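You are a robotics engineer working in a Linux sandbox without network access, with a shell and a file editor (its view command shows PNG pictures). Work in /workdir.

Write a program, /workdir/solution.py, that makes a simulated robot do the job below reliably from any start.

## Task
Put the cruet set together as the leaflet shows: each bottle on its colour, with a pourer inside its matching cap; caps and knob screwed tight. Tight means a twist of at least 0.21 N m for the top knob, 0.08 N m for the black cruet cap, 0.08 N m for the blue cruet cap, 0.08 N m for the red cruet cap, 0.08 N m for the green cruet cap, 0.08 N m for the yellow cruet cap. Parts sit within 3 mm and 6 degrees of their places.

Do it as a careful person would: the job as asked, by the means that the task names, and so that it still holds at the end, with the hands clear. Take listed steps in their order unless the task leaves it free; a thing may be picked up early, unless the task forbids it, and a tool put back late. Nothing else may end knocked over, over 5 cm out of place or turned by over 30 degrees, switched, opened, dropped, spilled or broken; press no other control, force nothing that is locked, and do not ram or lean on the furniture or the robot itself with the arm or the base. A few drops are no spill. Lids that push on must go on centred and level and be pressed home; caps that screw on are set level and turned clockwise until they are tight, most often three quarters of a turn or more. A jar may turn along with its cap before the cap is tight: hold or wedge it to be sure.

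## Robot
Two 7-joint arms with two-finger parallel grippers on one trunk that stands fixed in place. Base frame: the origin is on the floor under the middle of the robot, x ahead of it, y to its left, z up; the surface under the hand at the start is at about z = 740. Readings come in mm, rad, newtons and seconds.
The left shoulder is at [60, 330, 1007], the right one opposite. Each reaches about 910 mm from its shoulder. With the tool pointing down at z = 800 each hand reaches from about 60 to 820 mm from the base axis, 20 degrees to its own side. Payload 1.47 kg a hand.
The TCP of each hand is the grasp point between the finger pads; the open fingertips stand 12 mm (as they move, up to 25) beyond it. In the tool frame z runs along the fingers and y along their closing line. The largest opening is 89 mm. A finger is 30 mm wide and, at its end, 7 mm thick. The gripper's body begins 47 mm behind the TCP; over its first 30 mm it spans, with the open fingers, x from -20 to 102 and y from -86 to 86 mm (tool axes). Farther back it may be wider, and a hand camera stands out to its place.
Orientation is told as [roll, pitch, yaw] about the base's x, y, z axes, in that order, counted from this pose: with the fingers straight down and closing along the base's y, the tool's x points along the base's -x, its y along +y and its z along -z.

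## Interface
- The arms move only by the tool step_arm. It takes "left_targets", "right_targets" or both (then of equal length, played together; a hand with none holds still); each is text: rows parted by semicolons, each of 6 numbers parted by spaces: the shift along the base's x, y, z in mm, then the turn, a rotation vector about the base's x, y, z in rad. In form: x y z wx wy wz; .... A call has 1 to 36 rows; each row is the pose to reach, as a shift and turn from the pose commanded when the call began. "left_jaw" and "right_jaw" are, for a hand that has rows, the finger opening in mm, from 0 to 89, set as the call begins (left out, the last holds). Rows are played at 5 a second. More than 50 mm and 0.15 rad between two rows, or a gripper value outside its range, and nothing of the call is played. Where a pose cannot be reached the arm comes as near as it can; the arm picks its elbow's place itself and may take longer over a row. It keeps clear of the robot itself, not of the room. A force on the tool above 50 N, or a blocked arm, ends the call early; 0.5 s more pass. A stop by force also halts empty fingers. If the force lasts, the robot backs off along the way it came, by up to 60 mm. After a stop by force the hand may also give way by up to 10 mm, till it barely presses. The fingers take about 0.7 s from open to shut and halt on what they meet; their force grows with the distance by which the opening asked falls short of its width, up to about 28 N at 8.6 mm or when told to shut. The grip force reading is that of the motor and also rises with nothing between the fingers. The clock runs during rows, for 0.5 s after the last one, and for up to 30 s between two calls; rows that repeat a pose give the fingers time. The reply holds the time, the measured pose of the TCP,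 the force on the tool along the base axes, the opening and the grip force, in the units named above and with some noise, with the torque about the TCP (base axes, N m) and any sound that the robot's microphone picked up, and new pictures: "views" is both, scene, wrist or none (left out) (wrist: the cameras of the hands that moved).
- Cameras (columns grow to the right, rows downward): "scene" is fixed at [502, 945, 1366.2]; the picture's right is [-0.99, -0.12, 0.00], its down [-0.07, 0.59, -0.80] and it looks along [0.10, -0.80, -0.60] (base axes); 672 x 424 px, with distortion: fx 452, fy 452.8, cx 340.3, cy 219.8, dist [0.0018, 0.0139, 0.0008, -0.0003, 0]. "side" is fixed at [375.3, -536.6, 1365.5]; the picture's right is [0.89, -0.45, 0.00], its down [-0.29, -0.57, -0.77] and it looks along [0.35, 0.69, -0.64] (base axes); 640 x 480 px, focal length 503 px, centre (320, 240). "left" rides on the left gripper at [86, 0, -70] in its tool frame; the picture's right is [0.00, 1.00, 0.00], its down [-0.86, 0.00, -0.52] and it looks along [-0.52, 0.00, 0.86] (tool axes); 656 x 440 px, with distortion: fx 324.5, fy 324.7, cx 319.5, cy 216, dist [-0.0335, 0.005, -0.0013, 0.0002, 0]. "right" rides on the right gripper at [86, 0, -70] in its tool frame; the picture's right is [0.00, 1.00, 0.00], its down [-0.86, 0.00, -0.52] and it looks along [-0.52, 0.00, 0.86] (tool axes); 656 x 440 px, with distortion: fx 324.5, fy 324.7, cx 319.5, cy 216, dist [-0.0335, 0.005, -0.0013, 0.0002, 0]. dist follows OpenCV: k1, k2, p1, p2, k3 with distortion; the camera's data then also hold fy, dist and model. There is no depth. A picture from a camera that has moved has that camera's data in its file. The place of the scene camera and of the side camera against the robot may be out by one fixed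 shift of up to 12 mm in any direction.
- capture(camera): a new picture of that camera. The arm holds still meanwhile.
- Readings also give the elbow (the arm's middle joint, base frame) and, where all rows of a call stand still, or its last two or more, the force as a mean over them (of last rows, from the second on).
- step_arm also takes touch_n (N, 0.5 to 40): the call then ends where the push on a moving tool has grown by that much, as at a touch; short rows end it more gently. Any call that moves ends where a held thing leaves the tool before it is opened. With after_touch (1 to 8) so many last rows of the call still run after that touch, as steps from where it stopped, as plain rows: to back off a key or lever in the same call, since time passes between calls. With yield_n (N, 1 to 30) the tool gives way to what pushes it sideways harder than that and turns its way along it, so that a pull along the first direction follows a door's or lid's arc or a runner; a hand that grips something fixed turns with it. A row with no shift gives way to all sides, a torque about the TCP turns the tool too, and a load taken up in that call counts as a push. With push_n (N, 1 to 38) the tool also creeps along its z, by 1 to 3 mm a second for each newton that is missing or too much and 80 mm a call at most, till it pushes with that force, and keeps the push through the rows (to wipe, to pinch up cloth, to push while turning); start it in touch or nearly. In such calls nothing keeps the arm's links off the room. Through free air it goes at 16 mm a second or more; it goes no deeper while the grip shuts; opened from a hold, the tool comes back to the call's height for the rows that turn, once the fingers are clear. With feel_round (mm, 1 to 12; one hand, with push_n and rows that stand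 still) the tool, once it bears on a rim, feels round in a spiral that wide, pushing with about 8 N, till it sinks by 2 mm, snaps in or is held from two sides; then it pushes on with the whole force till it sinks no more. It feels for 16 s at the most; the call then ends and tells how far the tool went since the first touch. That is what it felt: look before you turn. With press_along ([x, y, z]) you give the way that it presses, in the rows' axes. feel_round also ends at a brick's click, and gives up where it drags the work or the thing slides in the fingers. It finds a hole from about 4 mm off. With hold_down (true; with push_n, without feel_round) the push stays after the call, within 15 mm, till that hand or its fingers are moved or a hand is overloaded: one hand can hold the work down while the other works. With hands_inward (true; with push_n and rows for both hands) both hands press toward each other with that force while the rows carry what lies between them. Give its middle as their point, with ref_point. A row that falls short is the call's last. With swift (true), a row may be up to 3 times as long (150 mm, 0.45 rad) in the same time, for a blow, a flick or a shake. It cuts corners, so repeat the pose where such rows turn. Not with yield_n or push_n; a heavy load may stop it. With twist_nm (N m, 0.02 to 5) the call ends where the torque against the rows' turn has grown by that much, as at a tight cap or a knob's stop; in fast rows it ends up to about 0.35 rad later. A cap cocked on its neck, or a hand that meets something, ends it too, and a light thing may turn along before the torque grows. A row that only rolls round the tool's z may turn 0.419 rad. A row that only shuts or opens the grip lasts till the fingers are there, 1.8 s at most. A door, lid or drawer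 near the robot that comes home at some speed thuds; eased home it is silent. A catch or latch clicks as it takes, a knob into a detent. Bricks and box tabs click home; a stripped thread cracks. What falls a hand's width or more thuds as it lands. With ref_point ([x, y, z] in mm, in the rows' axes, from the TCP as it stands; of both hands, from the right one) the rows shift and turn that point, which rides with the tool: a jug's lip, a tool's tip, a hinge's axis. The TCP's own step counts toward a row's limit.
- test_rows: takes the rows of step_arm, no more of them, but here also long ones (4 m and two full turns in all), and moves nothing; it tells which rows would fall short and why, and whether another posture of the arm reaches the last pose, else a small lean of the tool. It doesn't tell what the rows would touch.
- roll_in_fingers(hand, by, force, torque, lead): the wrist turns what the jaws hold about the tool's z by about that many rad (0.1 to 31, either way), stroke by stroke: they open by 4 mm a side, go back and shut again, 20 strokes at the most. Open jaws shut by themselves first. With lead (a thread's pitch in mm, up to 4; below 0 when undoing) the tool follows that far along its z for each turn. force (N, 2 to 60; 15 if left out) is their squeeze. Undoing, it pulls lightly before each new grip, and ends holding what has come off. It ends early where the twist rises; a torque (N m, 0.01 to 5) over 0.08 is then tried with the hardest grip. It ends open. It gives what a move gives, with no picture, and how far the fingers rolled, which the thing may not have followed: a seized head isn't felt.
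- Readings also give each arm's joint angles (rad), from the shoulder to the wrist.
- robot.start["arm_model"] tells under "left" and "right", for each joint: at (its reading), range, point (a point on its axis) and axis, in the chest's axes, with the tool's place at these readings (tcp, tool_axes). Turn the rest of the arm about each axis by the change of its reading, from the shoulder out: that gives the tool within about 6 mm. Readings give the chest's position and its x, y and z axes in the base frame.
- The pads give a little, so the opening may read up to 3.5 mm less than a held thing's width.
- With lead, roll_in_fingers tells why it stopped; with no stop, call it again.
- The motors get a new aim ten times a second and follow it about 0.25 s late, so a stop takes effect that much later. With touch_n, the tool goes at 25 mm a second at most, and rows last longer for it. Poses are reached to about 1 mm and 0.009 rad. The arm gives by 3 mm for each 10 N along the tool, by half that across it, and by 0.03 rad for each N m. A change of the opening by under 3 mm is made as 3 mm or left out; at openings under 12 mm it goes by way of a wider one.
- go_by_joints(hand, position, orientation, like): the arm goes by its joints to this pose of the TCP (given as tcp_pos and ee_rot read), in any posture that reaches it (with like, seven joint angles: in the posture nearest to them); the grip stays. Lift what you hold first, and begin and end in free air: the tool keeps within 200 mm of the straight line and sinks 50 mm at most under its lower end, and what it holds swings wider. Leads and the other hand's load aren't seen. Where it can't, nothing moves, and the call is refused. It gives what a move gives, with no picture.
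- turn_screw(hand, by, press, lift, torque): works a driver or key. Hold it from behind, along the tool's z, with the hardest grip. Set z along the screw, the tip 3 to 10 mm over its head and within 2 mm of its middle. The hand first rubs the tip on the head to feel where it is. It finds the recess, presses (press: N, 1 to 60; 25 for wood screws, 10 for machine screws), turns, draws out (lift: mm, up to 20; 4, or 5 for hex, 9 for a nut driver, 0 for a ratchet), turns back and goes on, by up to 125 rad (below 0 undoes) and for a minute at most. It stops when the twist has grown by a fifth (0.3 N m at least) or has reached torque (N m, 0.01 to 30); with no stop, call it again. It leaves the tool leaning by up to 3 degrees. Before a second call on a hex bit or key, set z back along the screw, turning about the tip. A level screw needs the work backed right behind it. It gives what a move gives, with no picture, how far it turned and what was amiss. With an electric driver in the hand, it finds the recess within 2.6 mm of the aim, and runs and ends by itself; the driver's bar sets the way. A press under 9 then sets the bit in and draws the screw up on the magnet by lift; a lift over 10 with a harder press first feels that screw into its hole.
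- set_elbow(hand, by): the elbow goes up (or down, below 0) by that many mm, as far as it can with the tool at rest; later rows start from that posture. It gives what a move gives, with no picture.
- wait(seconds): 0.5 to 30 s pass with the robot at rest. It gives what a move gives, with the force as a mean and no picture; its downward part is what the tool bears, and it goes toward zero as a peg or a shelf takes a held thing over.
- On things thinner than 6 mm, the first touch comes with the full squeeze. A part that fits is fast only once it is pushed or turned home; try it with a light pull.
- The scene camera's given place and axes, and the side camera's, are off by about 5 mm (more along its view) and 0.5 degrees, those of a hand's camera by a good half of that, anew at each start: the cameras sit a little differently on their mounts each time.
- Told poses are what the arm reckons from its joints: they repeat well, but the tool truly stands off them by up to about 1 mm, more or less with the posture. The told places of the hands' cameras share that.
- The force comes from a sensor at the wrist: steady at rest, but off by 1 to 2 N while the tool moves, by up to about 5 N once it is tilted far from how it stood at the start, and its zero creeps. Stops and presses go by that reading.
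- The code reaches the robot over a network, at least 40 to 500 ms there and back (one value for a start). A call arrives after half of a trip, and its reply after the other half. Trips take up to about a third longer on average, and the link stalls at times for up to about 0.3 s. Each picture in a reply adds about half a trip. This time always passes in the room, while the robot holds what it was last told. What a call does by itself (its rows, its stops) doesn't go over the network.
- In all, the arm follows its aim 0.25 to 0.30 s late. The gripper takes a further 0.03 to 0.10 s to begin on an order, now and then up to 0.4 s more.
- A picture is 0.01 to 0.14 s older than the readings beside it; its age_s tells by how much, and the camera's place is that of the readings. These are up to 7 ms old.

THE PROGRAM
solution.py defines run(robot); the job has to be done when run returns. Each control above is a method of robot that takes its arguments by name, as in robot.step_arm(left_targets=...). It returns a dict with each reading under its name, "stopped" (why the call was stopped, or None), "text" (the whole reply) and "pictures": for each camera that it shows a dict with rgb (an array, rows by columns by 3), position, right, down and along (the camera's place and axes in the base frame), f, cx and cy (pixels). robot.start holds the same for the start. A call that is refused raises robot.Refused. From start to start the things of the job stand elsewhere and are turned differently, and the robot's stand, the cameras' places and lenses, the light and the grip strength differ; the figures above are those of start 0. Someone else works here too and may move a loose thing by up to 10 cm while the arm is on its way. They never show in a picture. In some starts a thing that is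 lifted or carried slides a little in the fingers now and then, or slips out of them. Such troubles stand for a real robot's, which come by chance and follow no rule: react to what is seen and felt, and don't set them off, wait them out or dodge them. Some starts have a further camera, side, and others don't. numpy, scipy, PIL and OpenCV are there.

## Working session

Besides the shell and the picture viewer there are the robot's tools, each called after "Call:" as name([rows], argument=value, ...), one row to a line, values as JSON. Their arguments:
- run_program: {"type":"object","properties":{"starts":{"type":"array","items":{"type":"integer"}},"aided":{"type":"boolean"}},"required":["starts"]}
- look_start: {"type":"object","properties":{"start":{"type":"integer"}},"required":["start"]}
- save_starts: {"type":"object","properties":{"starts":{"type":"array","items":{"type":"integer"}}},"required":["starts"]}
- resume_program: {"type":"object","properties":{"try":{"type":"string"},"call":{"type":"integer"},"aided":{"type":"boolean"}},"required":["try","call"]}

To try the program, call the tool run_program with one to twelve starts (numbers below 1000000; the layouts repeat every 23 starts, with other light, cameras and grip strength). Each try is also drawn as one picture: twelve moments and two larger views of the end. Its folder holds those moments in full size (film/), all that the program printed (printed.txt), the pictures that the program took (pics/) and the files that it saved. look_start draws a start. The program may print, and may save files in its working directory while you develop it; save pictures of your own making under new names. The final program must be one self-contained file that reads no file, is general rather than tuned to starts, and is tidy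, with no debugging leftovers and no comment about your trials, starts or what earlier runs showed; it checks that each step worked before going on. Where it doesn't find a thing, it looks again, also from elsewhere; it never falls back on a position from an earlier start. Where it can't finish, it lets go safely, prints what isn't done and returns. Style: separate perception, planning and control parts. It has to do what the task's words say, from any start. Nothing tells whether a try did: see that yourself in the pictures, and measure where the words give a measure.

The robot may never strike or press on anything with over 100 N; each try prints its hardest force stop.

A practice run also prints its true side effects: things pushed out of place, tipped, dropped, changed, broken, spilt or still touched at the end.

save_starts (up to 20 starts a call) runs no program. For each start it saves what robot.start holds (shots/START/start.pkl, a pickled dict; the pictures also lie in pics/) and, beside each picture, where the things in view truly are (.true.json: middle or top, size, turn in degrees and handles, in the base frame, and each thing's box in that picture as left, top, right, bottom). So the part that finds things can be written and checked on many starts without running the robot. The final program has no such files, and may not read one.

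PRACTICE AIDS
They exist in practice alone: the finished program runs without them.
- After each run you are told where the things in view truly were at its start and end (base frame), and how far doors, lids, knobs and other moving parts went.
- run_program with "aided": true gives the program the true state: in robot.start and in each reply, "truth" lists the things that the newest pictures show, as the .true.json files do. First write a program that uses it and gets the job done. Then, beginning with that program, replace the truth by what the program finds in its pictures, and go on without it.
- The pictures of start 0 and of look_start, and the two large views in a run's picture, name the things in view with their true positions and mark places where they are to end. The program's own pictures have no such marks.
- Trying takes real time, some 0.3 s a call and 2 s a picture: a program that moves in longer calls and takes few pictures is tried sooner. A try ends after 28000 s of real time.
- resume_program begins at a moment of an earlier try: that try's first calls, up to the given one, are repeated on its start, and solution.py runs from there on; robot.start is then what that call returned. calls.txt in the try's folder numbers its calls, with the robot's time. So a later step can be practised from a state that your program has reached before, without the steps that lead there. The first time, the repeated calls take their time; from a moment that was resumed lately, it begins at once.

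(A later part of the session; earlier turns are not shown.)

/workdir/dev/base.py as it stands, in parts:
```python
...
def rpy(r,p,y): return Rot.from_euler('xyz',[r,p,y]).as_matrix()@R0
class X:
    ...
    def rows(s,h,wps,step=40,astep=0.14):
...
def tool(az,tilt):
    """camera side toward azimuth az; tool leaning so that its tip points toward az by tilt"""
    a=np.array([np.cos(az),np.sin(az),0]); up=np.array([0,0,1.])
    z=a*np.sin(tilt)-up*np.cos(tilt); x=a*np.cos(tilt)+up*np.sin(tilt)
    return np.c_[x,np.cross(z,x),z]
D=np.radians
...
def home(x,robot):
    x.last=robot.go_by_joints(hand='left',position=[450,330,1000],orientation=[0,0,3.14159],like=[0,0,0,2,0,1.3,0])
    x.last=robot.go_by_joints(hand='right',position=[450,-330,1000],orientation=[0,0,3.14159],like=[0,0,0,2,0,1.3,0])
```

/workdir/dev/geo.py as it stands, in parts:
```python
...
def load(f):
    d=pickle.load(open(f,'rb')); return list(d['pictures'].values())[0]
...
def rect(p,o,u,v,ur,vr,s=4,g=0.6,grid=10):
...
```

Call:
resume_program(try="005_start0", call=122, aided=true)

```text
start 0: the program ran to its end; ended at 289 s after 32 calls; force stops 1, the hardest at 60 N; side effects: none; picture: runs/007_start0/film.png
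truly, at the start (base frame, mm): cruet stand middle [645.0, 214.0, 815.0], turned 3.0 degrees; short sleeve middle [483.0, 530.0, 768.0], turned -117.0 degrees; long sleeve middle [553.0, 571.0, 773.0], turned -62.0 degrees; ring guard middle [678.0, 412.0, 760.0], turned -87.0 degrees; black banded cruet middle [690.0, -69.0, 798.0], turned -43.0 degrees; pourer middle [456.0, -80.0, 753.0], turned -46.0 degrees; blue banded cruet middle [509.0, 32.0, 798.0], turned -87.0 degrees; pourer middle [748.0, -162.0, 763.0], turned -131.0 degrees; red banded cruet middle [683.0, 34.0, 798.0], turned 61.0 degrees; pourer middle [601.0, -48.0, 763.0], turned -7.0 degrees; green banded cruet middle [560.0, -164.0, 798.0], turned -109.0 degrees; pourer middle [797.0, -61.0, 750.0], turned 154.0 degrees; yellow banded cruet middle [606.0, 63.0, 798.0], turned -41.0 degrees; pourer middle [762.0, -102.0, 763.0], turned -141.0 degrees; top knob middle [510.0, 375.0, 763.0], turned 90.0 degrees; black cruet cap middle [441.0, -179.0, 755.0], turned -83.0 degrees
truly, at the end (base frame, mm): cruet stand middle [645.0, 214.0, 815.0], turned 3.0 degrees; short sleeve middle [306.0, 355.0, 749.0], turned -153.0 degrees; long sleeve middle [553.0, 571.0, 773.0], turned -62.0 degrees; ring guard middle [678.0, 412.0, 760.0], turned -87.0 degrees; black banded cruet middle [690.0, -69.0, 798.0], turned -43.0 degrees; pourer middle [456.0, -80.0, 753.0], turned -46.0 degrees; blue banded cruet middle [510.0, 32.0, 798.0], turned -87.0 degrees; pourer middle [748.0, -162.0, 763.0], turned -131.0 degrees; red banded cruet middle [683.0, 34.0, 798.0], turned 61.0 degrees; pourer middle [601.0, -48.0, 763.0], turned -7.0 degrees; green banded cruet middle [560.0, -164.0, 798.0], turned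 -109.0 degrees; pourer middle [797.0, -61.0, 750.0], turned 154.0 degrees; yellow banded cruet middle [606.0, 63.0, 798.0], turned -41.0 degrees; pourer middle [762.0, -102.0, 763.0], turned -141.0 degrees; top knob middle [419.0, 79.0, 756.0], turned 175.0 degrees; black cruet cap middle [441.0, -179.0, 755.0], turned -83.0 degrees
11, 1.658]
left t 249.8 [418.5, 81.7, 801.1] [-0.003, -0.351, 1.485] F [-0.8, 0.0, -0.7] T [0.03, -0.13, -0.05] w 88.9 0.0 q [0.347, 0.325, 0.394, 2.155, -0.496, 0.967, -0.578]
left t 250.8 [420.1, 82.6, 801.3] [-0.005, -0.351, 1.487] F [-0.7, 0.0, -0.5] T [0.03, -0.11, -0.05] w 88.9 0.1 q [0.346, 0.325, 0.393, 2.154, -0.497, 0.965, -0.579]
left t 252.6 [418.7, 82.9, 950.1] [0.0, -0.346, 1.483] F [-0.2, 0.2, -0.9] T [0.03, -0.06, -0.03] w 88.9 0.0 q [0.316, 0.07, 0.438, 2.005, -0.311, 1.307, -0.785]
left t 258.2 [441.4, -150.9, 802.4] [0.002, 0.347, 1.57] F [-0.3, -0.6, -0.3] T [0.03, -0.03, 0.01] w 88.9 0.0 q [0.319, 0.635, 0.574, 1.892, -0.175, 0.454, -0.667]
left t 259.1 [441.2, -149.3, 802.3] [0.002, 0.347, 1.571] F [-0.5, -0.3, -0.5] T [0.0, -0.06, 0.02] w 88.9 0.2 q [0.316, 0.632, 0.574, 1.899, -0.175, 0.45, -0.667]
left t 261.8 [440.7, -150.6, 949.2] [0.003, 0.354, 1.571] F [-0.4, -0.2, -0.5] T [-0.01, -0.04, 0.01] w 88.9 0.1 q [0.209, 0.398, 0.714, 1.787, -0.033, 0.777, -0.703]
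left t 265.6 [459.6, -178.1, 949.2] [0.004, -0.279, 3.075] F [-0.3, -0.3, -0.6] T [0.04, -0.03, -0.02] w 88.9 0.0 q [0.773, 1.133, 0.305, 0.335, -0.065, 1.874, 0.852]
left t 267.4 [460.7, -178.0, 817.5] [0.001, -0.353, 3.138] F [-0.4, 0.2, -0.9] T [-0.02, -0.02, 0.0] w 88.9 0.0 q [0.679, 1.066, 0.291, 0.859, 0.009, 1.471, 0.85]
left t 269.4 [460.2, -179.1, 919.8] [0.005, -0.349, 3.138] F [-0.4, 0.0, -0.6] T [0.0, -0.03, -0.01] w 88.9 0.0 q [0.747, 1.159, 0.291, 0.382, 0.007, 1.836, 0.894]
left t 276.6 [280.1, 345.3, 869.1] [-0.002, 0.347, -2.789] F [-0.5, -0.1, -0.5] T [0.02, -0.09, -0.02] w 88.9 0.2 q [0.977, -2.018, -0.967, 3.161, -1.319, 1.906, 1.21]
left t 277.7 [280.0, 345.1, 867.1] [0.0, 0.347, -2.789] F [-0.5, -0.2, -0.5] T [0.02, -0.07, -0.02] w 88.9 0.1 q [0.963, -2.021, -0.983, 3.168, -1.332, 1.904, 1.203]
left t 279.4 [279.3, 344.7, 950.7] [-0.004, 0.347, -2.791] F [-0.5, -0.1, -0.7] T [0.02, -0.1, -0.02] w 88.9 0.1 q [1.138, -1.738, -0.569, 2.939, -0.951, 1.826, 1.271]
left t 285.7 [307.1, 352.3, 793.7] [0.003, -0.349, -1.225] F [-0.2, -0.3, 0.1] T [0.03, -0.03, 0.01] w 88.9 0.1 q [0.714, -1.379, -1.543, 2.941, -1.257, 1.129, 2.349]
left t 286.6 [307.2, 351.6, 794.0] [0.003, -0.35, -1.225] F [-0.6, -0.2, -0.2] T [0.01, -0.08, 0.03] w 88.9 0.3 q [0.717, -1.379, -1.543, 2.941, -1.255, 1.129, 2.351]
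left t 288.7 [306.9, 351.8, 950.5] [0.003, -0.349, -1.217] F [-0.6, -0.2, -0.7] T [-0.01, -0.08, 0.02] w 88.9 0.1 q [0.803, -1.477, -0.913, 2.751, -0.693, 1.449, 2.423]
```

```bash
cd /workdir; cat > dev/crops.py <<'EOF'
import sys,cv2,numpy as np,pickle
out,cols,half,sc=sys.argv[1],int(sys.argv[2]),int(sys.argv[3]),float(sys.argv[4])
ims=[]
for f in sys.argv[5:]:
    d=pickle.load(open(f,'rb')); im=list(d['pictures'].values())[0]['rgb'][216-half:216+half,320-half:320+half,::-1]
    im=(255*(im/255.)**.7).astype(np.uint8)
    im=cv2.resize(im,None,fx=sc,fy=sc,interpolation=cv2.INTER_CUBIC)
    cv2.putText(im,f.split('/')[-1][:-4],(4,14),0,0.5,(0,255,255),1)
    ims.append(im)
while len(ims)%cols: ims.append(ims[0]*0)
cv2.imwrite(out,np.vstack([np.hstack(ims[i:i+cols]) for i in range(0,len(ims),cols)]))
EOF
python3 dev/crops.py tmp/a.png 4 80 3 runs/006_start1/cap_pourer?.pkl runs/007_start0/cap_{knob,cap,short}?.pkl; python3 dev/crops.py tmp/b.png 2 150 3 runs/006_start1/cap_bottle?.pkl
```

```text
(no output)
```

View /workdir/tmp/a.png

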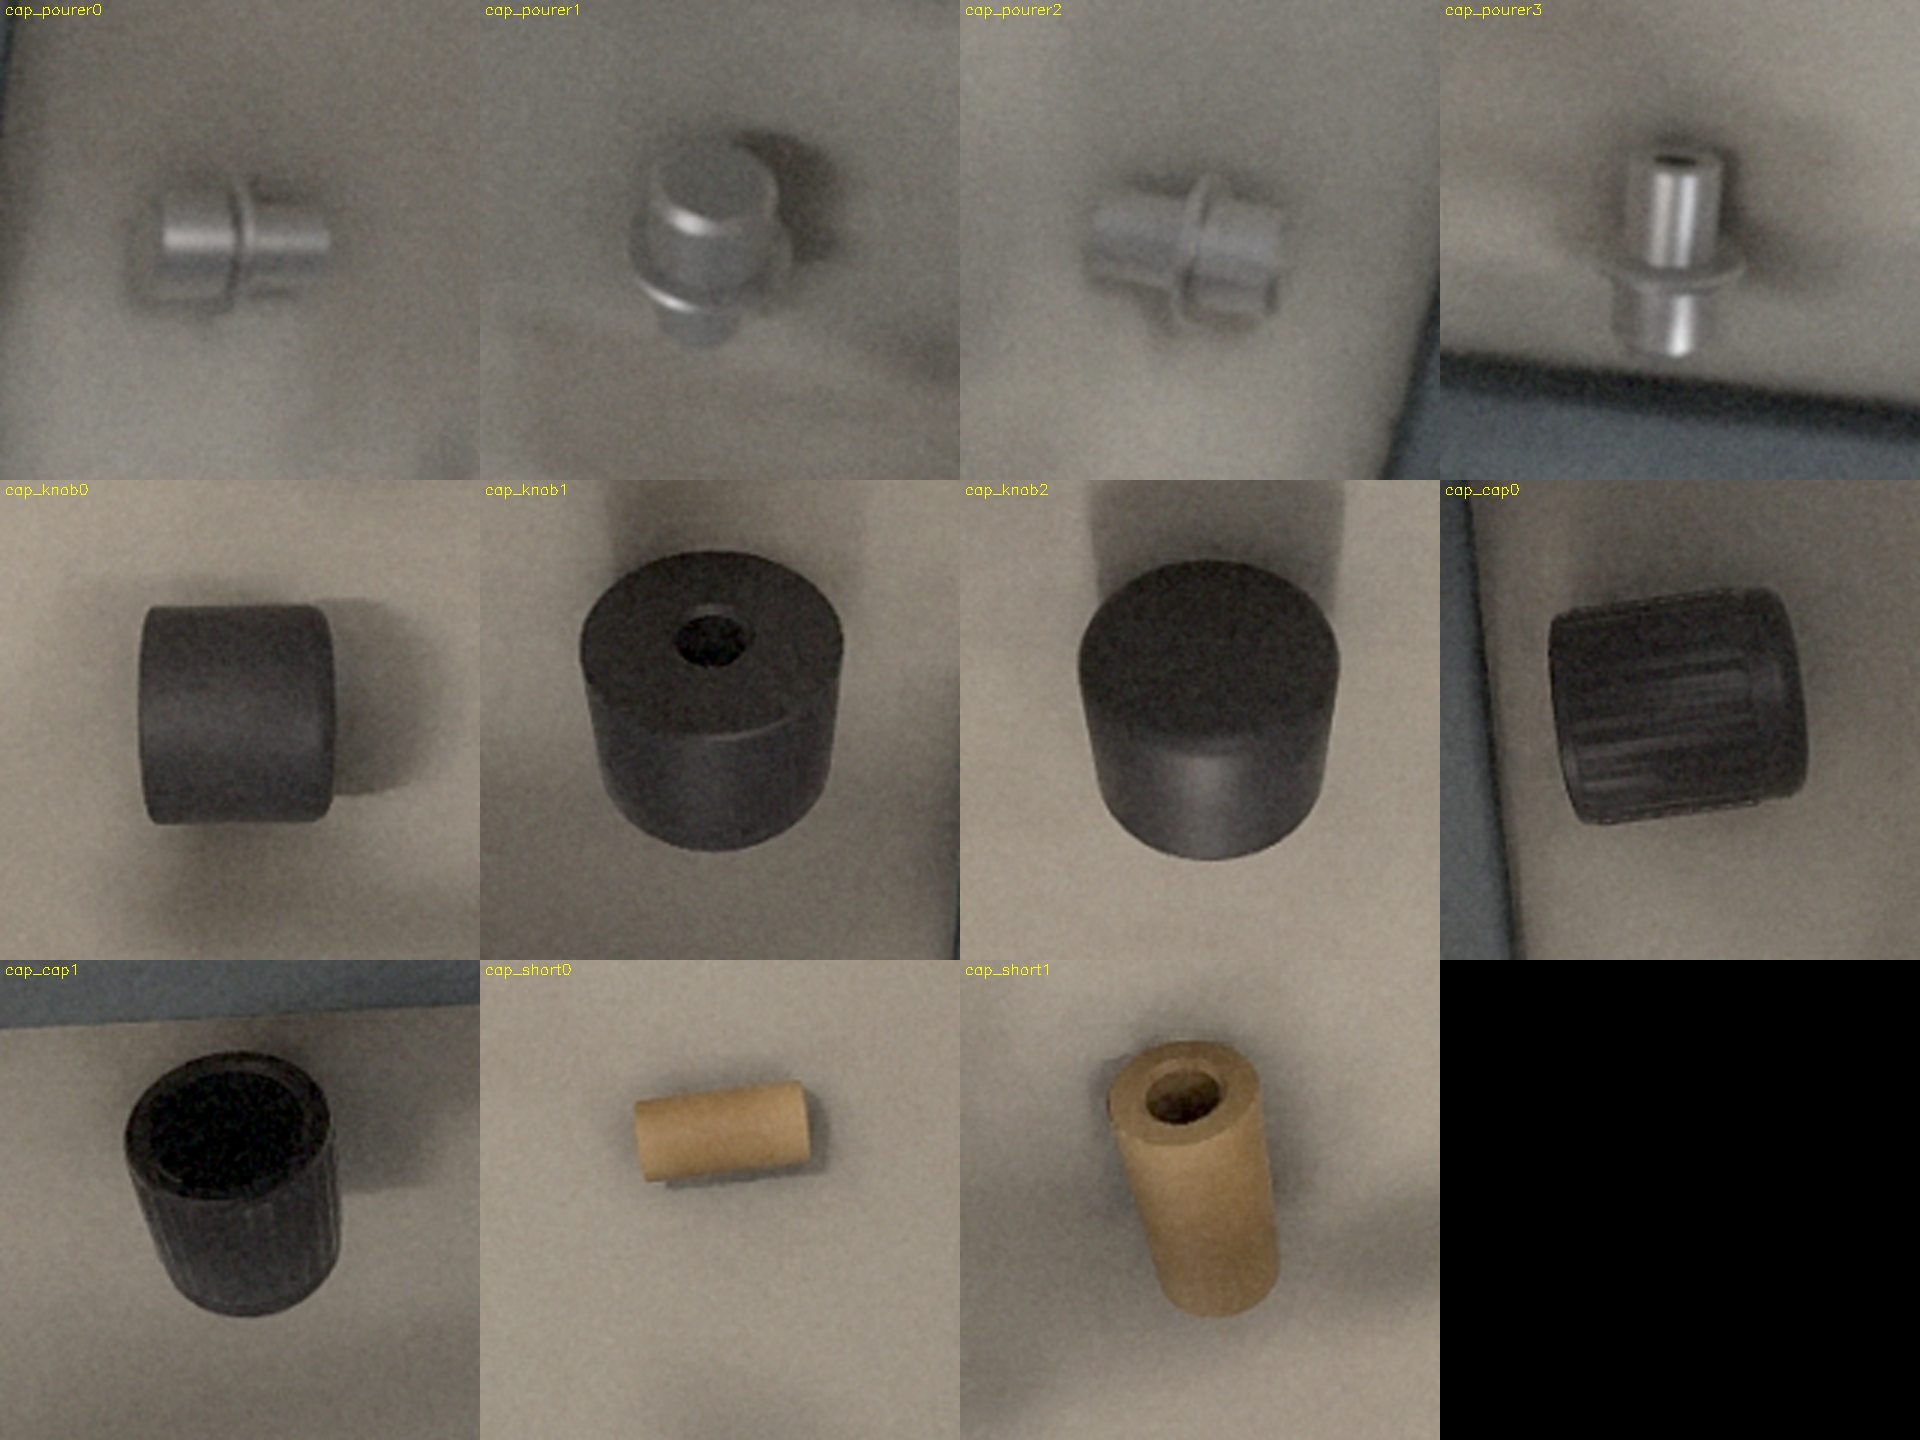

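View /workdir/tmp/b.png

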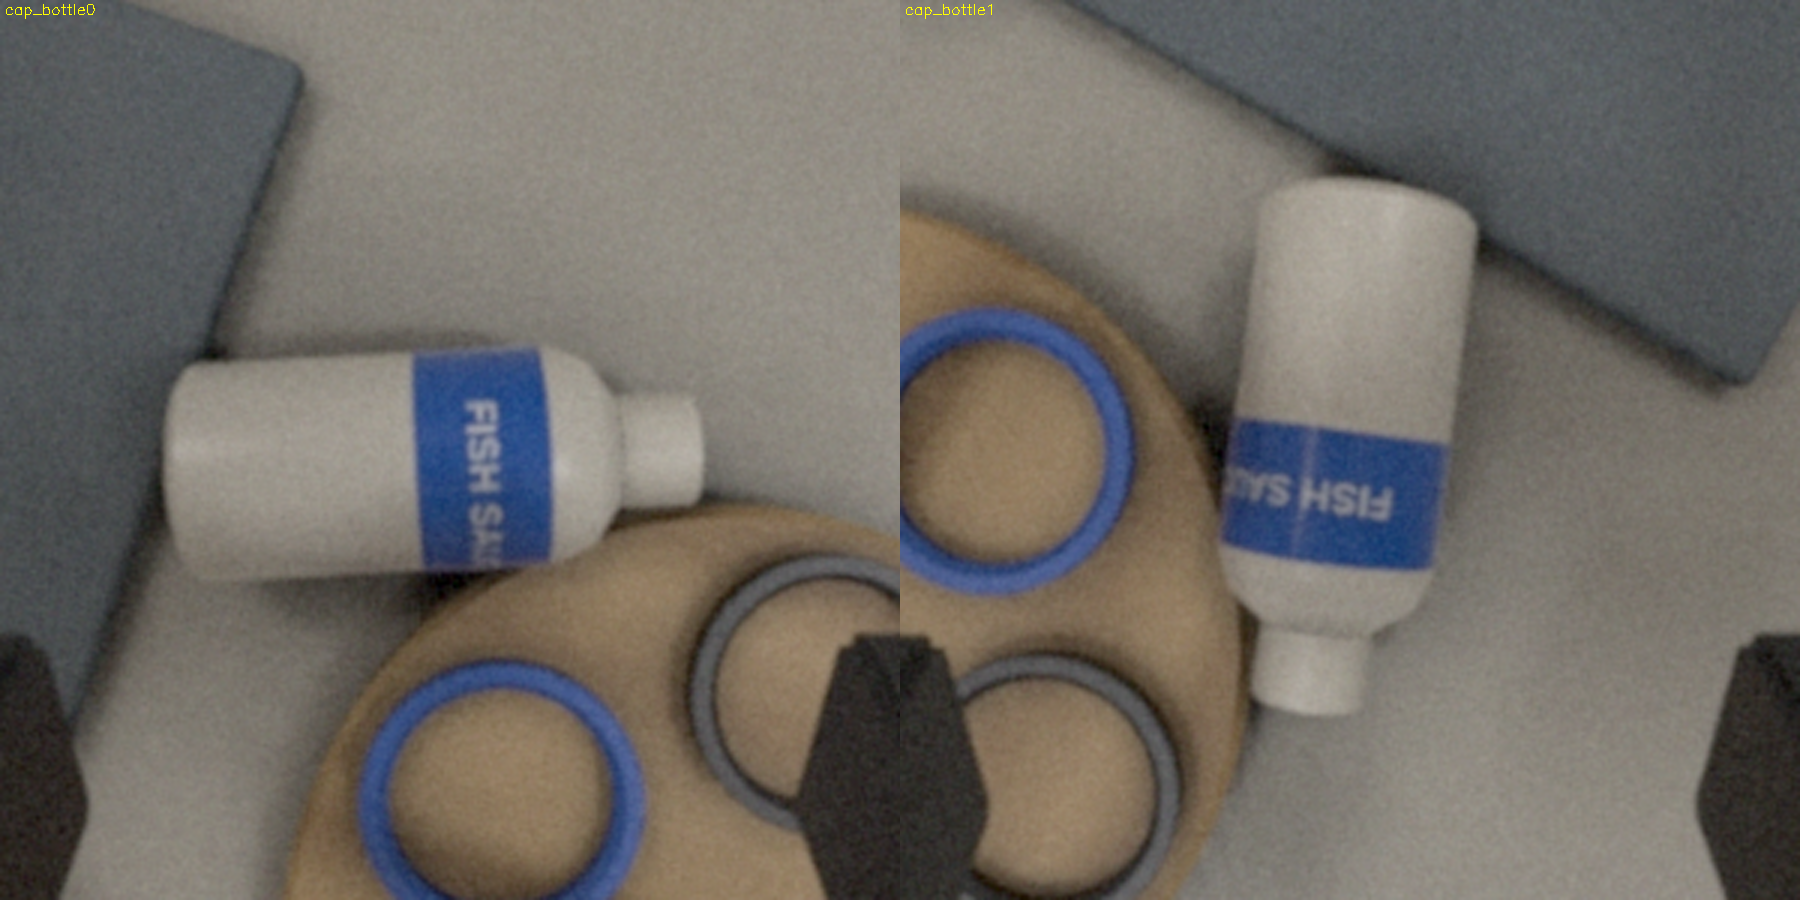

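```bash
cd /workdir; python3 -c "
import sys; sys.path.insert(0,'dev')
from geo import *
def h(a): a=np.radians(a); return np.array([np.cos(a),np.sin(a),0])
ims=[]
ims.append(rect(load('runs/006_start1/cap_bottle0.pkl'),(533,174,761),h(113),h(23),(-60,60),(-30,30),s=8,grid=5))
a=h(99-90)*np.sin(np.radians(108))+np.array([0,0,np.cos(np.radians(108))])
ims.append(np.hstack([rect(load('runs/006_start1/cap_pourer%d.pkl'%i),(429,36,750),a,h(99),(-20,20),(-20,20),s=12,grid=5) for i in (0,2)]))
top=np.hstack(ims)
ims=[rect(load('runs/003_start0/cap_12.pkl'),(645,214,758),(1,0,0),(0,-1,0),(-96,96),(-96,96),s=5),rect(load('runs/003_start0/cap_11.pkl'),(672,412,754),(1,0,0),(0,-1,0),(-96,96),(-96,96),s=5)]
cv2.imwrite('tmp/a.png',np.vstack([top,np.hstack(ims)]))
ims=[rect(load('runs/004_start0/cap_%s.pkl'%n),(645,214,740),h(-110),(0,0,-1),(-20,20),(-160,0),s=6) for n in ('stand_side','rod_side')]
ims.append(rect(load('runs/004_start0/cap_bottle_top.pkl'),(509,32,847),(1,0,0),(0,-1,0),(-20,20),(-20,20),s=24,grid=2))
cv2.imwrite('tmp/b.png',np.hstack(ims))
"
```

```text
(no output)
```

View /workdir/tmp/a.png

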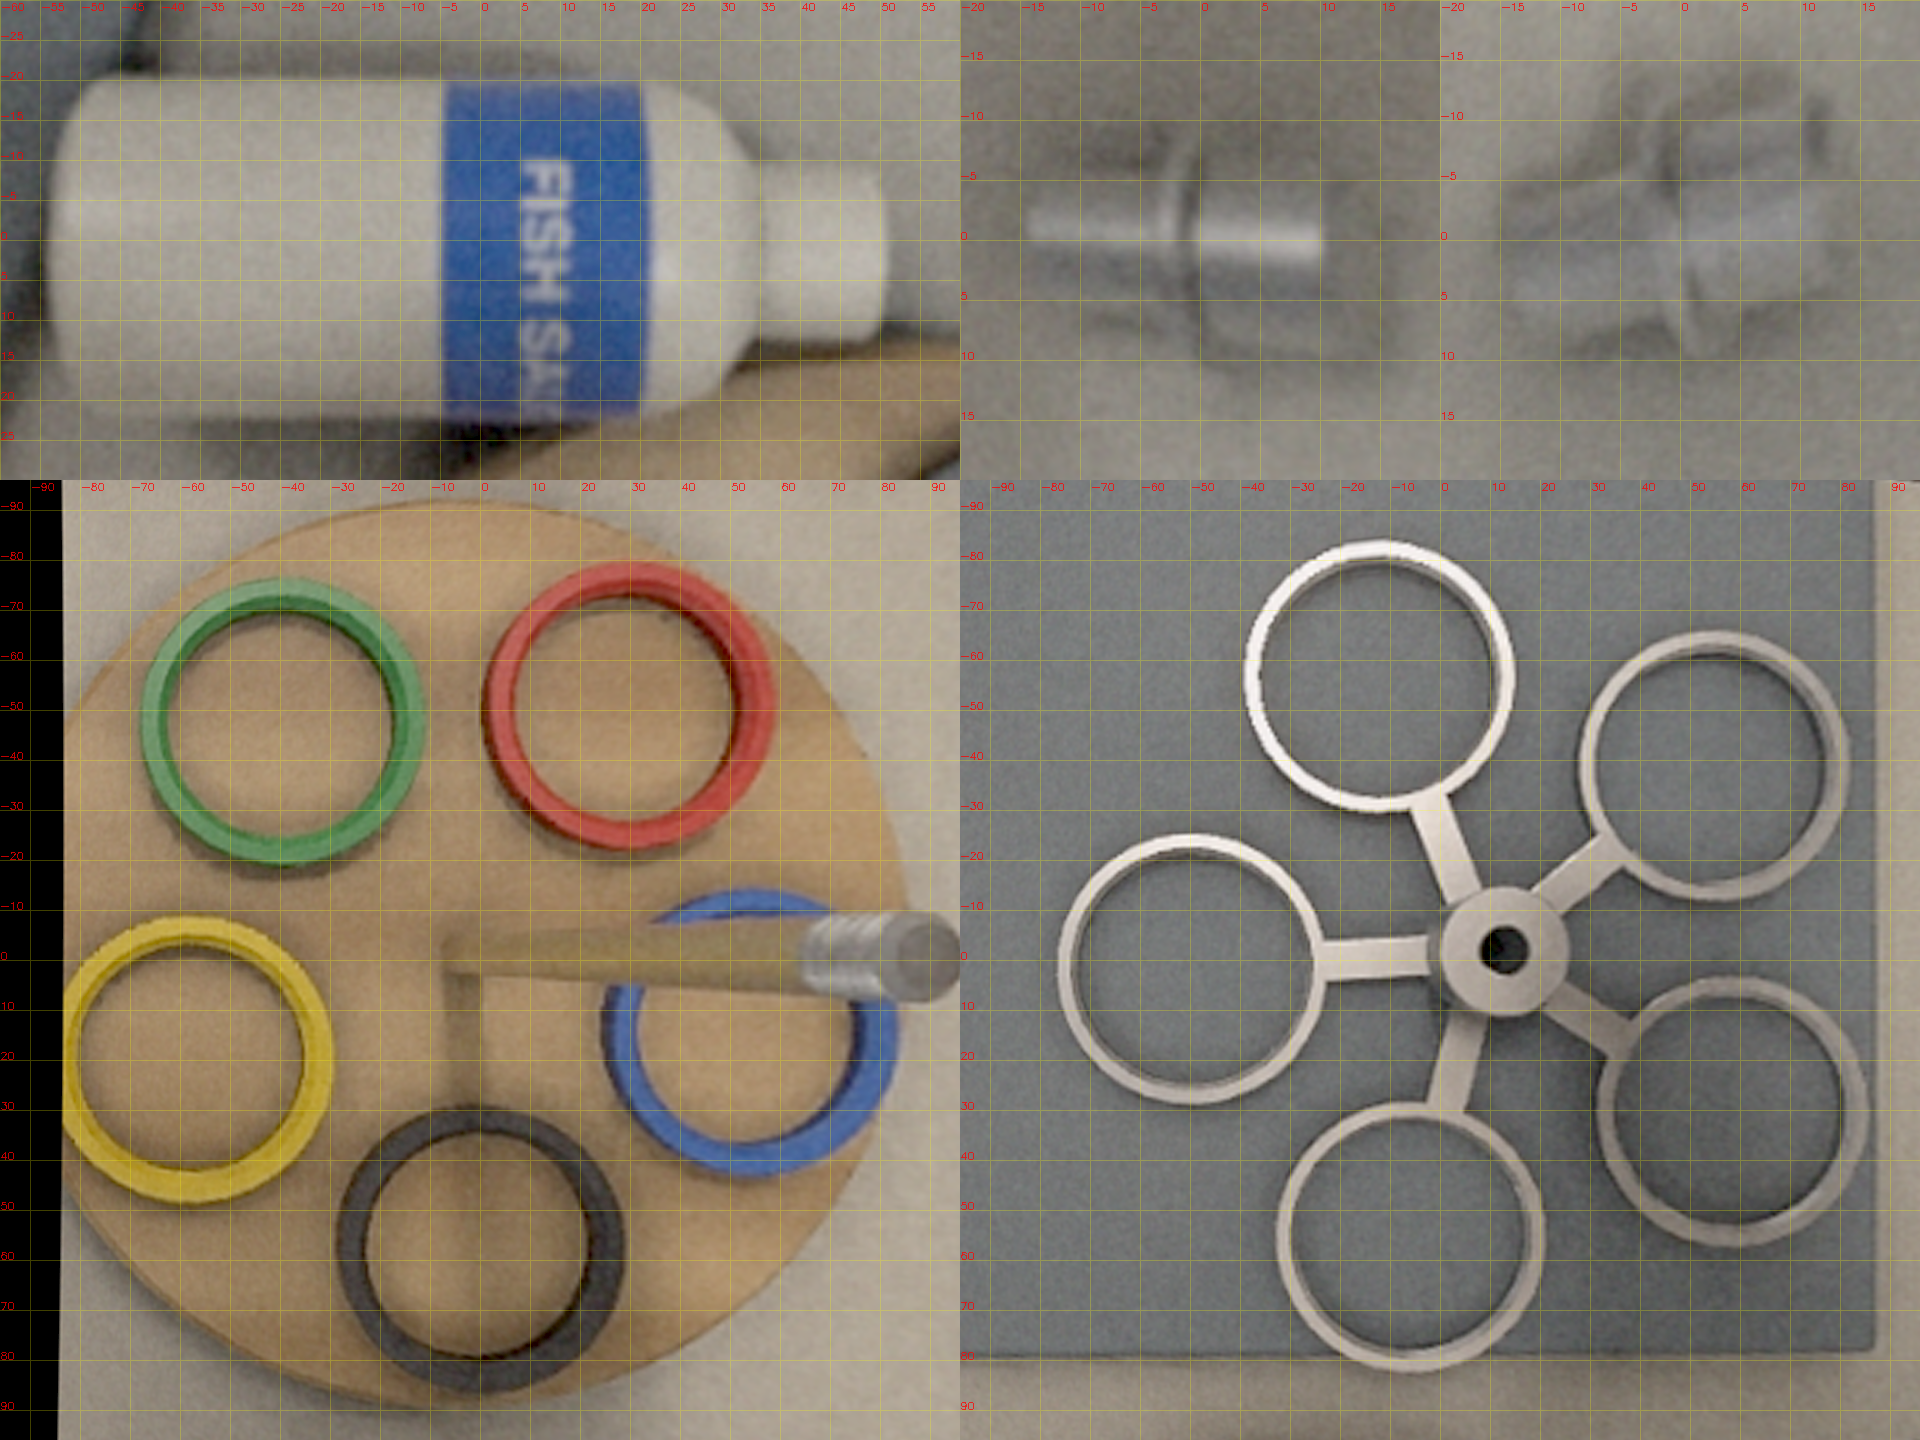

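View /workdir/tmp/b.png

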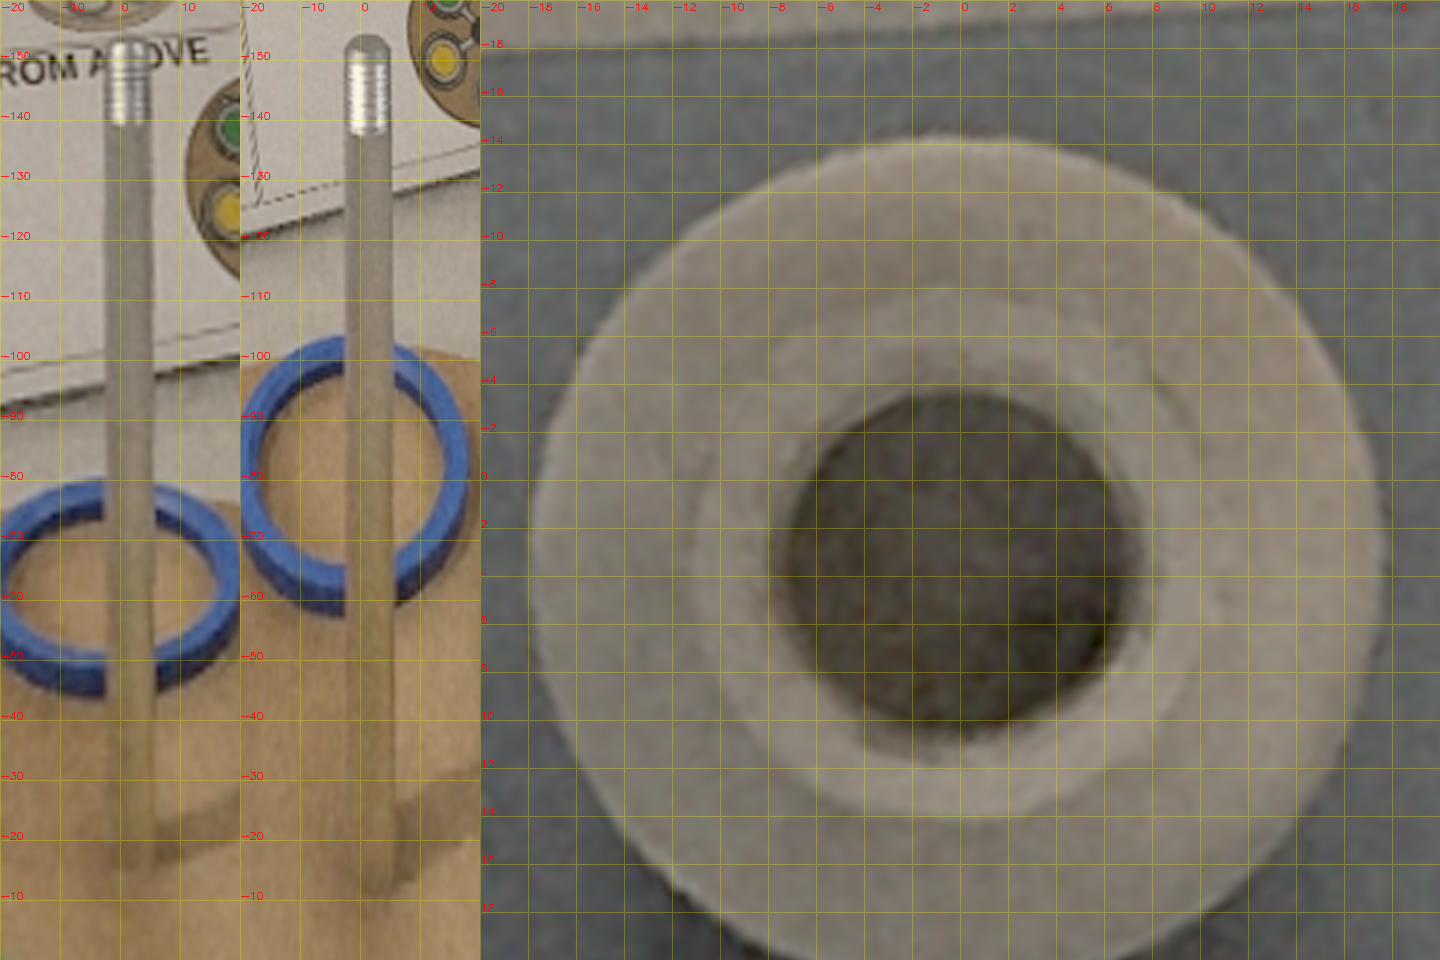

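```bash
cd /workdir; cat > dev/base2.py <<'EOF'
class A:
    def __init__(s,robot,h,sh):
        s.r=robot; s.h=h; s.sh=sh; s.cmd=s.pose()
    def pose(s):
        l=s.sh['last']; return np.array(l[s.h+'_tcp_pos'],float), rpy(*l[s.h+'_ee_rot'])
    def got(s,l,tag=''):
        s.sh['last']=l; h=s.h
        extra=[x for x in l['text'].split('\n') if not x.startswith(('t:','left_','right_','chest','left joints','right joints'))]
        print(tag,h,l['t'],l[h+'_tcp_pos'],l[h+'_ee_rot'],'F',l[h+'_force'],'T',l[h+'_wrist_torque'],'w',l[h+'_width'],l[h+'_grip_force'],'q7',l[h+'_joint angles'][6],extra or '')
        return l
    def go(s,wps,step=40,astep=0.14,jaw=None,hold=0,tag='',**kw):
        p,Q=s.cmd; rows=[]
        for pn,Qn in wps:
            pn=p if pn is None else np.array(pn,float); Qn=Q if Qn is None else Qn
            rv=Rot.from_matrix(Qn@Q.T).as_rotvec()
            n=max(1,int(np.ceil(max(np.linalg.norm(pn-p)/step,np.linalg.norm(rv)/astep))))
            rows+=[(p+(pn-p)*i/n, Rot.from_rotvec(rv*i/n).as_matrix()@Q) for i in range(1,n+1)]
            p,Q=pn,Qn
        rows+=[rows[-1]]*hold
        while rows:
            p0,Q0=s.cmd
            a={s.h+'_targets':'; '.join(' '.join('%.4f'%v for v in np.r_[p-p0,Rot.from_matrix(Q@Q0.T).as_rotvec()]) for p,Q in rows[:36])}
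            if jaw is not None: a[s.h+'_jaw']=jaw
            l=s.got(s.r.step_arm(**a,**kw),tag); s.cmd=rows[:36][-1]; rows=rows[36:]
            if l['stopped'] or 'push_n' in kw: s.cmd=s.pose(); break
        return l
    def jaw(s,w): return s.go([(None,None)],jaw=w,tag='jaw')
    def dz(s,d,**kw): return s.go([(s.cmd[0]+(0,0,d),None)],**kw)
    def call(s,name,**kw):
        l=s.got(getattr(s.r,name)(**kw),name); s.cmd=s.pose(); return l
def truth(robot,cam='scene',show=None):
    r=robot.capture(camera=cam); T={}
    for t in r['truth']:
        T.setdefault(t['name'],[]).append(t)
        if show and any(k in t['name'] for k in show): print('   TRUTH',t['name'],t['centre'],t['yaw'],t['tilt'],t['foot_top_z'])
    return T
def pick(a,c,top,w,depth,az=0,up=960):
    a.go([((*a.cmd[0][:2],max(up,a.cmd[0][2])),None),((*c[:2],up),tool(az,0)),((*c[:2],top+45),None)],jaw=w+14)
    a.go([((*c[:2],top-depth+25),None)],step=10); a.jaw(0); a.go([((*c[:2],up),None)])
EOF
cat > dev/e5.py <<'EOF'
def run(robot):
    x=X(robot); home(x,robot); sh={'last':x.last}; a=A(robot,'left',sh)
    T=truth(robot); S=T['cruet stand'][0]; c=np.array(S['centre'][:2])
    def over(below,depth,az=0):
        z=890+25+below
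        a.go([((*a.cmd[0][:2],z+20),None),((*c,z+20),tool(az,0)),((*c,z+3),None)],hold=1); robot.capture(camera='left')
        l=a.dz(-11,step=1,touch_n=3,tag='ins')
        if l['stopped']:
            l=a.go([(None,None)],hold=4,push_n=6,feel_round=3,tag='feel')
        a.go([((*a.cmd[0][:2],z-depth),None)],step=4,touch_n=5,tag='down'); robot.capture(camera='left')
    pick(a,T['short sleeve'][0]['centre'],T['short sleeve'][0]['foot_top_z'][1],18,14)
    over(22,88); a.jaw(30); a.dz(130)
    T=truth(robot,show=['stand','short']); S=T['cruet stand'][0]; c=np.array(S['centre'][:2])
    G=T['ring guard'][0]; g=D(G['yaw']-90); gc=np.array(G['centre'][:2])-5.5*np.array([np.cos(g),np.sin(g)])*0
    az=(g+D(36))%D(72); az-=D(72)*(az>D(36))
    pick(a,gc,770,24,12,az)
    az=(D(S['yaw']-18)+D(36))%D(72); az-=D(72)*(az>D(36))
    over(8,75,az); a.jaw(36); a.dz(130)
    T=truth(robot,show=['stand','guard']); S=T['cruet stand'][0]; c=np.array(S['centre'][:2])
    pick(a,T['long sleeve'][0]['centre'],T['long sleeve'][0]['foot_top_z'][1],18,20)
    over(46,83); a.jaw(30); a.dz(100)
    T=truth(robot,show=['stand','guard','long']); S=T['cruet stand'][0]; c=np.array(S['centre'][:2])
    pick(a,T['top knob'][0]['centre'],776,32,18)
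    z=890+25+8
    a.go([((*c,960),None),((*c,z+3),None)],hold=1); robot.capture(camera='left')
    a.dz(-20,step=1,touch_n=4,tag='knob'); truth(robot,show=['stand','guard','knob'])
    for i in range(3):
        a.call('roll_in_fingers',hand='left',by=3.0,force=15,lead=1.5); truth(robot,show=['stand','guard','knob'])
EOF
cat dev/base.py dev/base2.py dev/e5.py > solution.py
```

```text
(no output)
```

Call:
run_program(starts=[5,3], aided=true)

```text
start 5: the program ran to its end; ended at 137 s after 54 calls; force stops 0; side effects: none; picture: runs/008_start5/film.png
truly, at the start (base frame, mm): cruet stand middle [608.0, 261.0, 815.0], turned -5.0 degrees; short sleeve middle [505.0, 508.0, 768.0], turned -41.0 degrees; long sleeve middle [569.0, 635.0, 773.0], turned -96.0 degrees; ring guard middle [634.0, 493.0, 760.0], turned 90.0 degrees; black banded cruet middle [665.0, 5.0, 798.0], turned -90.0 degrees; pourer middle [617.0, 19.0, 763.0], turned -128.0 degrees; blue banded cruet middle [553.0, 99.0, 798.0], turned -156.0 degrees; pourer middle [487.0, 31.0, 763.0], turned 155.0 degrees; red banded cruet middle [701.0, 101.0, 798.0], turned -54.0 degrees; pourer middle [723.0, 30.0, 763.0], turned -27.0 degrees; green banded cruet middle [565.0, 5.0, 798.0], turned -90.0 degrees; pourer middle [573.0, -76.0, 763.0], turned -26.0 degrees; yellow banded cruet middle [629.0, 105.0, 798.0], turned 174.0 degrees; pourer middle [761.0, 36.0, 763.0], turned -2.0 degrees; top knob middle [510.0, 425.0, 763.0], turned 90.0 degrees; black cruet cap middle [519.0, -100.0, 766.0], turned -172.0 degrees
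truly, at the end (base frame, mm): cruet stand middle [606.0, 260.0, 815.0], turned -14.0 degrees; short sleeve middle [605.0, 260.0, 774.0], turned -32.0 degrees; long sleeve middle [605.0, 260.0, 845.0], turned -107.0 degrees; ring guard middle [611.0, 257.0, 802.0], turned 58.0 degrees; black banded cruet middle [665.0, 5.0, 798.0], turned -90.0 degrees; pourer middle [617.0, 19.0, 763.0], turned -128.0 degrees; blue banded cruet middle [553.0, 99.0, 798.0], turned -156.0 degrees; pourer middle [487.0, 31.0, 763.0], turned 155.0 degrees; red banded cruet middle [701.0, 101.0, 798.0], turned -54.0 degrees; pourer middle [723.0, 30.0, 763.0], turned -27.0 degrees; green banded cruet middle [565.0, 5.0, 798.0], turned -90.0 degrees; pourer middle [573.0, -76.0, 763.0], turned -26.0 degrees; yellow banded cruet middle [629.0, 105.0, 798.0], turned 174.0 degrees; pourer middle [761.0, 36.0, 763.0], turned -2.0 degrees; top knob middle [606.0, 260.0, 897.0], turned -66.0 degrees; black cruet cap middle [519.0, -100.0, 766.0], turned -172.0 degrees
, 0.3, 0.1] T [-0.05, 0.0, 0.0] w 30.0 0.0 q7 0.131 
 left 74.0 [608.3, 261.3, 982.5] [0.0, 0.0, -3.14] F [0.2, 0.0, -0.4] T [0.0, 0.02, 0.0] w 30.0 0.0 q7 0.129 
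   TRUTH cruet stand [608.0, 261.0, 815.0] -5.0 0 [740.0, 890.0]
   TRUTH long sleeve [608.0, 261.0, 845.0] -98.0 0 [812.0, 878.0]
   TRUTH ring guard [614.0, 258.0, 802.0] 67.0 0 [792.0, 812.0]
 left 76.9 [510.5, 425.3, 821.7] [0.0, 0.001, -3.14] F [0.6, 0.0, 0.5] T [0.01, 0.06, 0.0] w 45.9 0.1 q7 -0.236 
 left 78.3 [509.8, 425.1, 782.9] [0.0, 0.0, -3.14] F [0.1, 0.0, 0.2] T [-0.01, 0.01, 0.0] w 45.9 0.0 q7 -0.251 
jaw left 79.3 [509.6, 425.0, 783.0] [0.0, 0.0, -3.14] F [0.2, 0.1, -0.3] T [-0.03, 0.03, 0.0] w 31.9 22.8 q7 -0.251 
 left 80.9 [508.6, 425.1, 959.7] [0.0, 0.0, -3.14] F [0.2, 0.2, -0.4] T [-0.02, 0.03, -0.01] w 31.9 23.3 q7 -0.204 
 left 83.0 [608.2, 261.1, 926.2] [0.0, 0.001, -3.14] F [0.4, -0.3, -0.4] T [0.05, 0.06, 0.0] w 31.9 22.6 q7 0.133 
knob left 86.0 [608.0, 261.2, 918.3] [0.0, 0.001, -3.14] F [0.8, -0.2, 0.1] T [0.05, 0.05, 0.0] w 31.9 22.0 q7 0.133 ["stopped in row 12 (left hand): the force on the tool changed by as much as was asked; the commanded pose now lies on the row's line, as far along as the tool got"]
   TRUTH cruet stand [608.0, 261.0, 815.0] -5.0 0 [740.0, 890.0]
   TRUTH ring guard [614.0, 258.0, 802.0] 67.0 0 [792.0, 812.0]
   TRUTH top knob [608.0, 261.0, 898.0] 90.0 0 [885.0, 911.0]
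roll_in_fingers left 102.8 [607.4, 260.1, 917.6] [0.004, 0.002, 2.225] F [0.2, -0.3, -0.2] T [0.04, 0.03, 0.0] w 48.4 0.1 q7 -0.757 ['fingers rolled: 3.002', 'strokes: 3']
   TRUTH cruet stand [607.0, 259.0, 815.0] -6.0 0 [740.0, 890.0]
   TRUTH ring guard [613.0, 256.0, 802.0] 66.0 0 [792.0, 812.0]
   TRUTH top knob [607.0, 259.0, 898.0] -82.0 0 [885.0, 911.0]
roll_in_fingers left 119.5 [606.2, 258.6, 916.9] [0.005, -0.003, 1.321] F [0.3, 0.0, 0.0] T [0.0, 0.04, -0.01] w 47.6 0.2 q7 -1.621 ['fingers rolled: 3.002', 'strokes: 3']
   TRUTH cruet stand [606.0, 257.0, 815.0] -8.0 0 [740.0, 890.0]
   TRUTH ring guard [611.0, 255.0, 802.0] 65.0 0 [792.0, 812.0]
   TRUTH top knob [606.0, 257.0, 897.0] 106.0 0 [884.0, 910.0]
roll_in_fingers left 136.5 [606.1, 260.5, 916.6] [0.007, 0.004, 0.405] F [0.2, 0.1, -0.2] T [-0.01, 0.02, -0.01] w 47.3 0.0 q7 -2.463 ['fingers rolled: 3.002', 'strokes: 3']
   TRUTH cruet stand [606.0, 260.0, 815.0] -14.0 0 [740.0, 890.0]
   TRUTH ring guard [611.0, 257.0, 802.0] 58.0 0 [792.0, 812.0]
   TRUTH top knob [606.0, 260.0, 897.0] -66.0 0 [884.0, 910.0]

start 3: the program ran to its end; ended at 132 s after 53 calls; force stops 0; side effects: none; picture: runs/008_start3/film.png
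truly, at the start (base frame, mm): cruet stand middle [591.0, 204.0, 815.0], turned -91.0 degrees; short sleeve middle [563.0, 588.0, 749.0], turned -1.0 degrees; long sleeve middle [529.0, 570.0, 773.0], turned 149.0 degrees; ring guard middle [667.0, 408.0, 760.0], turned -6.0 degrees; black banded cruet middle [713.0, -63.0, 798.0], turned -23.0 degrees; pourer middle [696.0, -8.0, 763.0], turned -139.0 degrees; blue banded cruet middle [515.0, 30.0, 798.0], turned -90.0 degrees; pourer middle [517.0, -53.0, 763.0], turned 90.0 degrees; red banded cruet middle [726.0, 95.0, 788.0], turned -91.0 degrees; pourer middle [609.0, -196.0, 763.0], turned -4.0 degrees; green banded cruet middle [568.0, -55.0, 798.0], turned 108.0 degrees; pourer middle [675.0, -120.0, 763.0], turned -90.0 degrees; yellow banded cruet middle [649.0, 66.0, 798.0], turned -1.0 degrees; pourer middle [623.0, -73.0, 763.0], turned 85.0 degrees; top knob middle [533.0, 372.0, 763.0], turned -172.0 degrees; black cruet cap middle [555.0, -183.0, 766.0], turned 90.0 degrees
truly, at the end (base frame, mm): cruet stand middle [591.0, 204.0, 815.0], turned -91.0 degrees; short sleeve middle [452.0, 182.0, 749.0], turned 124.0 degrees; long sleeve middle [591.0, 204.0, 789.0], turned 131.0 degrees; ring guard middle [667.0, 401.0, 760.0], turned -6.0 degrees; black banded cruet middle [713.0, -63.0, 798.0], turned -23.0 degrees; pourer middle [696.0, -8.0, 763.0], turned -139.0 degrees; blue banded cruet middle [515.0, 30.0, 798.0], turned -90.0 degrees; pourer middle [517.0, -53.0, 763.0], turned 90.0 degrees; red banded cruet middle [726.0, 95.0, 788.0], turned -91.0 degrees; pourer middle [609.0, -196.0, 763.0], turned -4.0 degrees; green banded cruet middle [568.0, -55.0, 798.0], turned 108.0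 degrees; pourer middle [675.0, -120.0, 763.0], turned -90.0 degrees; yellow banded cruet middle [649.0, 66.0, 798.0], turned -1.0 degrees; pourer middle [623.0, -73.0, 763.0], turned 85.0 degrees; top knob middle [591.0, 204.0, 897.0], turned 37.0 degrees; black cruet cap middle [555.0, -183.0, 766.0], turned 90.0 degrees
590.2, 204.1, 977.3] [-0.007, -0.002, -3.138] F [0.1, 0.1, -0.4] T [-0.01, 0.01, -0.01] w 30.4 0.0 q7 0.251 
   TRUTH cruet stand [591.0, 204.0, 815.0] -91.0 0 [740.0, 890.0]
   TRUTH long sleeve [591.0, 204.0, 789.0] 131.0 0 [756.0, 822.0]
   TRUTH ring guard [667.0, 401.0, 760.0] -6.0 0 [750.0, 770.0]
 left 68.1 [532.9, 372.0, 821.5] [-0.004, -0.002, -3.14] F [-0.1, -0.1, 0.1] T [0.01, -0.05, 0.0] w 46.3 0.0 q7 -0.101 
 left 69.6 [532.1, 372.2, 782.6] [-0.005, -0.002, -3.14] F [-0.1, -0.1, 0.0] T [-0.01, -0.01, 0.01] w 46.3 0.0 q7 -0.108 
jaw left 70.6 [532.2, 372.4, 782.7] [-0.005, -0.002, -3.14] F [-0.2, 0.1, 0.0] T [-0.04, -0.04, 0.0] w 31.7 28.3 q7 -0.108 
 left 72.3 [531.9, 372.0, 960.1] [-0.005, -0.004, -3.14] F [0.1, 0.2, -0.6] T [-0.04, 0.01, -0.01] w 31.7 28.2 q7 -0.084 
 left 74.3 [590.4, 203.5, 925.5] [-0.005, -0.002, -3.14] F [-0.1, 0.2, -0.5] T [-0.05, -0.01, 0.0] w 31.7 28.0 q7 0.253 
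knob left 77.0 [590.3, 204.2, 918.0] [-0.005, -0.002, -3.14] F [0.0, 0.1, 0.0] T [0.0, -0.02, 0.01] w 31.7 27.5 q7 0.253 ["stopped in row 10 (left hand): the force on the tool changed by as much as was asked; the commanded pose now lies on the row's line, as far along as the tool got"]
   TRUTH cruet stand [591.0, 204.0, 815.0] -91.0 0 [740.0, 890.0]
   TRUTH ring guard [667.0, 401.0, 760.0] -6.0 0 [750.0, 770.0]
   TRUTH top knob [591.0, 204.0, 898.0] -172.0 0 [885.0, 911.0]
roll_in_fingers left 85.5 [591.1, 203.9, 917.4] [0.002, -0.004, 0.143] F [-0.1, 0.0, 0.1] T [-0.02, -0.01, -0.01] w 47.6 0.0 q7 -2.658 ['fingers rolled: 3.002', 'strokes: 2']
   TRUTH cruet stand [591.0, 204.0, 815.0] -91.0 0 [740.0, 890.0]
   TRUTH ring guard [667.0, 401.0, 760.0] -6.0 0 [750.0, 770.0]
   TRUTH top knob [591.0, 204.0, 898.0] 16.0 0 [885.0, 911.0]
roll_in_fingers left 108.7 [591.6, 205.0, 916.7] [0.005, -0.003, 0.319] F [-0.2, 0.1, 0.0] T [-0.02, -0.04, -0.01] w 47.6 0.0 q7 -2.429 ['fingers rolled: 3.002', 'strokes: 3']
   TRUTH cruet stand [591.0, 204.0, 815.0] -91.0 0 [740.0, 890.0]
   TRUTH ring guard [667.0, 401.0, 760.0] -6.0 0 [750.0, 770.0]
   TRUTH top knob [591.0, 204.0, 897.0] -154.0 0 [884.0, 910.0]
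roll_in_fingers left 132.1 [591.1, 205.1, 915.9] [-0.005, -0.006, 0.496] F [-0.1, 0.1, -0.1] T [-0.03, -0.01, 0.0] w 47.6 0.0 q7 -2.271 ['fingers rolled: 3.002', 'strokes: 3']
   TRUTH cruet stand [591.0, 204.0, 815.0] -91.0 0 [740.0, 890.0]
   TRUTH ring guard [667.0, 401.0, 760.0] -6.0 0 [750.0, 770.0]
   TRUTH top knob [591.0, 204.0, 897.0] 37.0 0 [884.0, 910.0]
```

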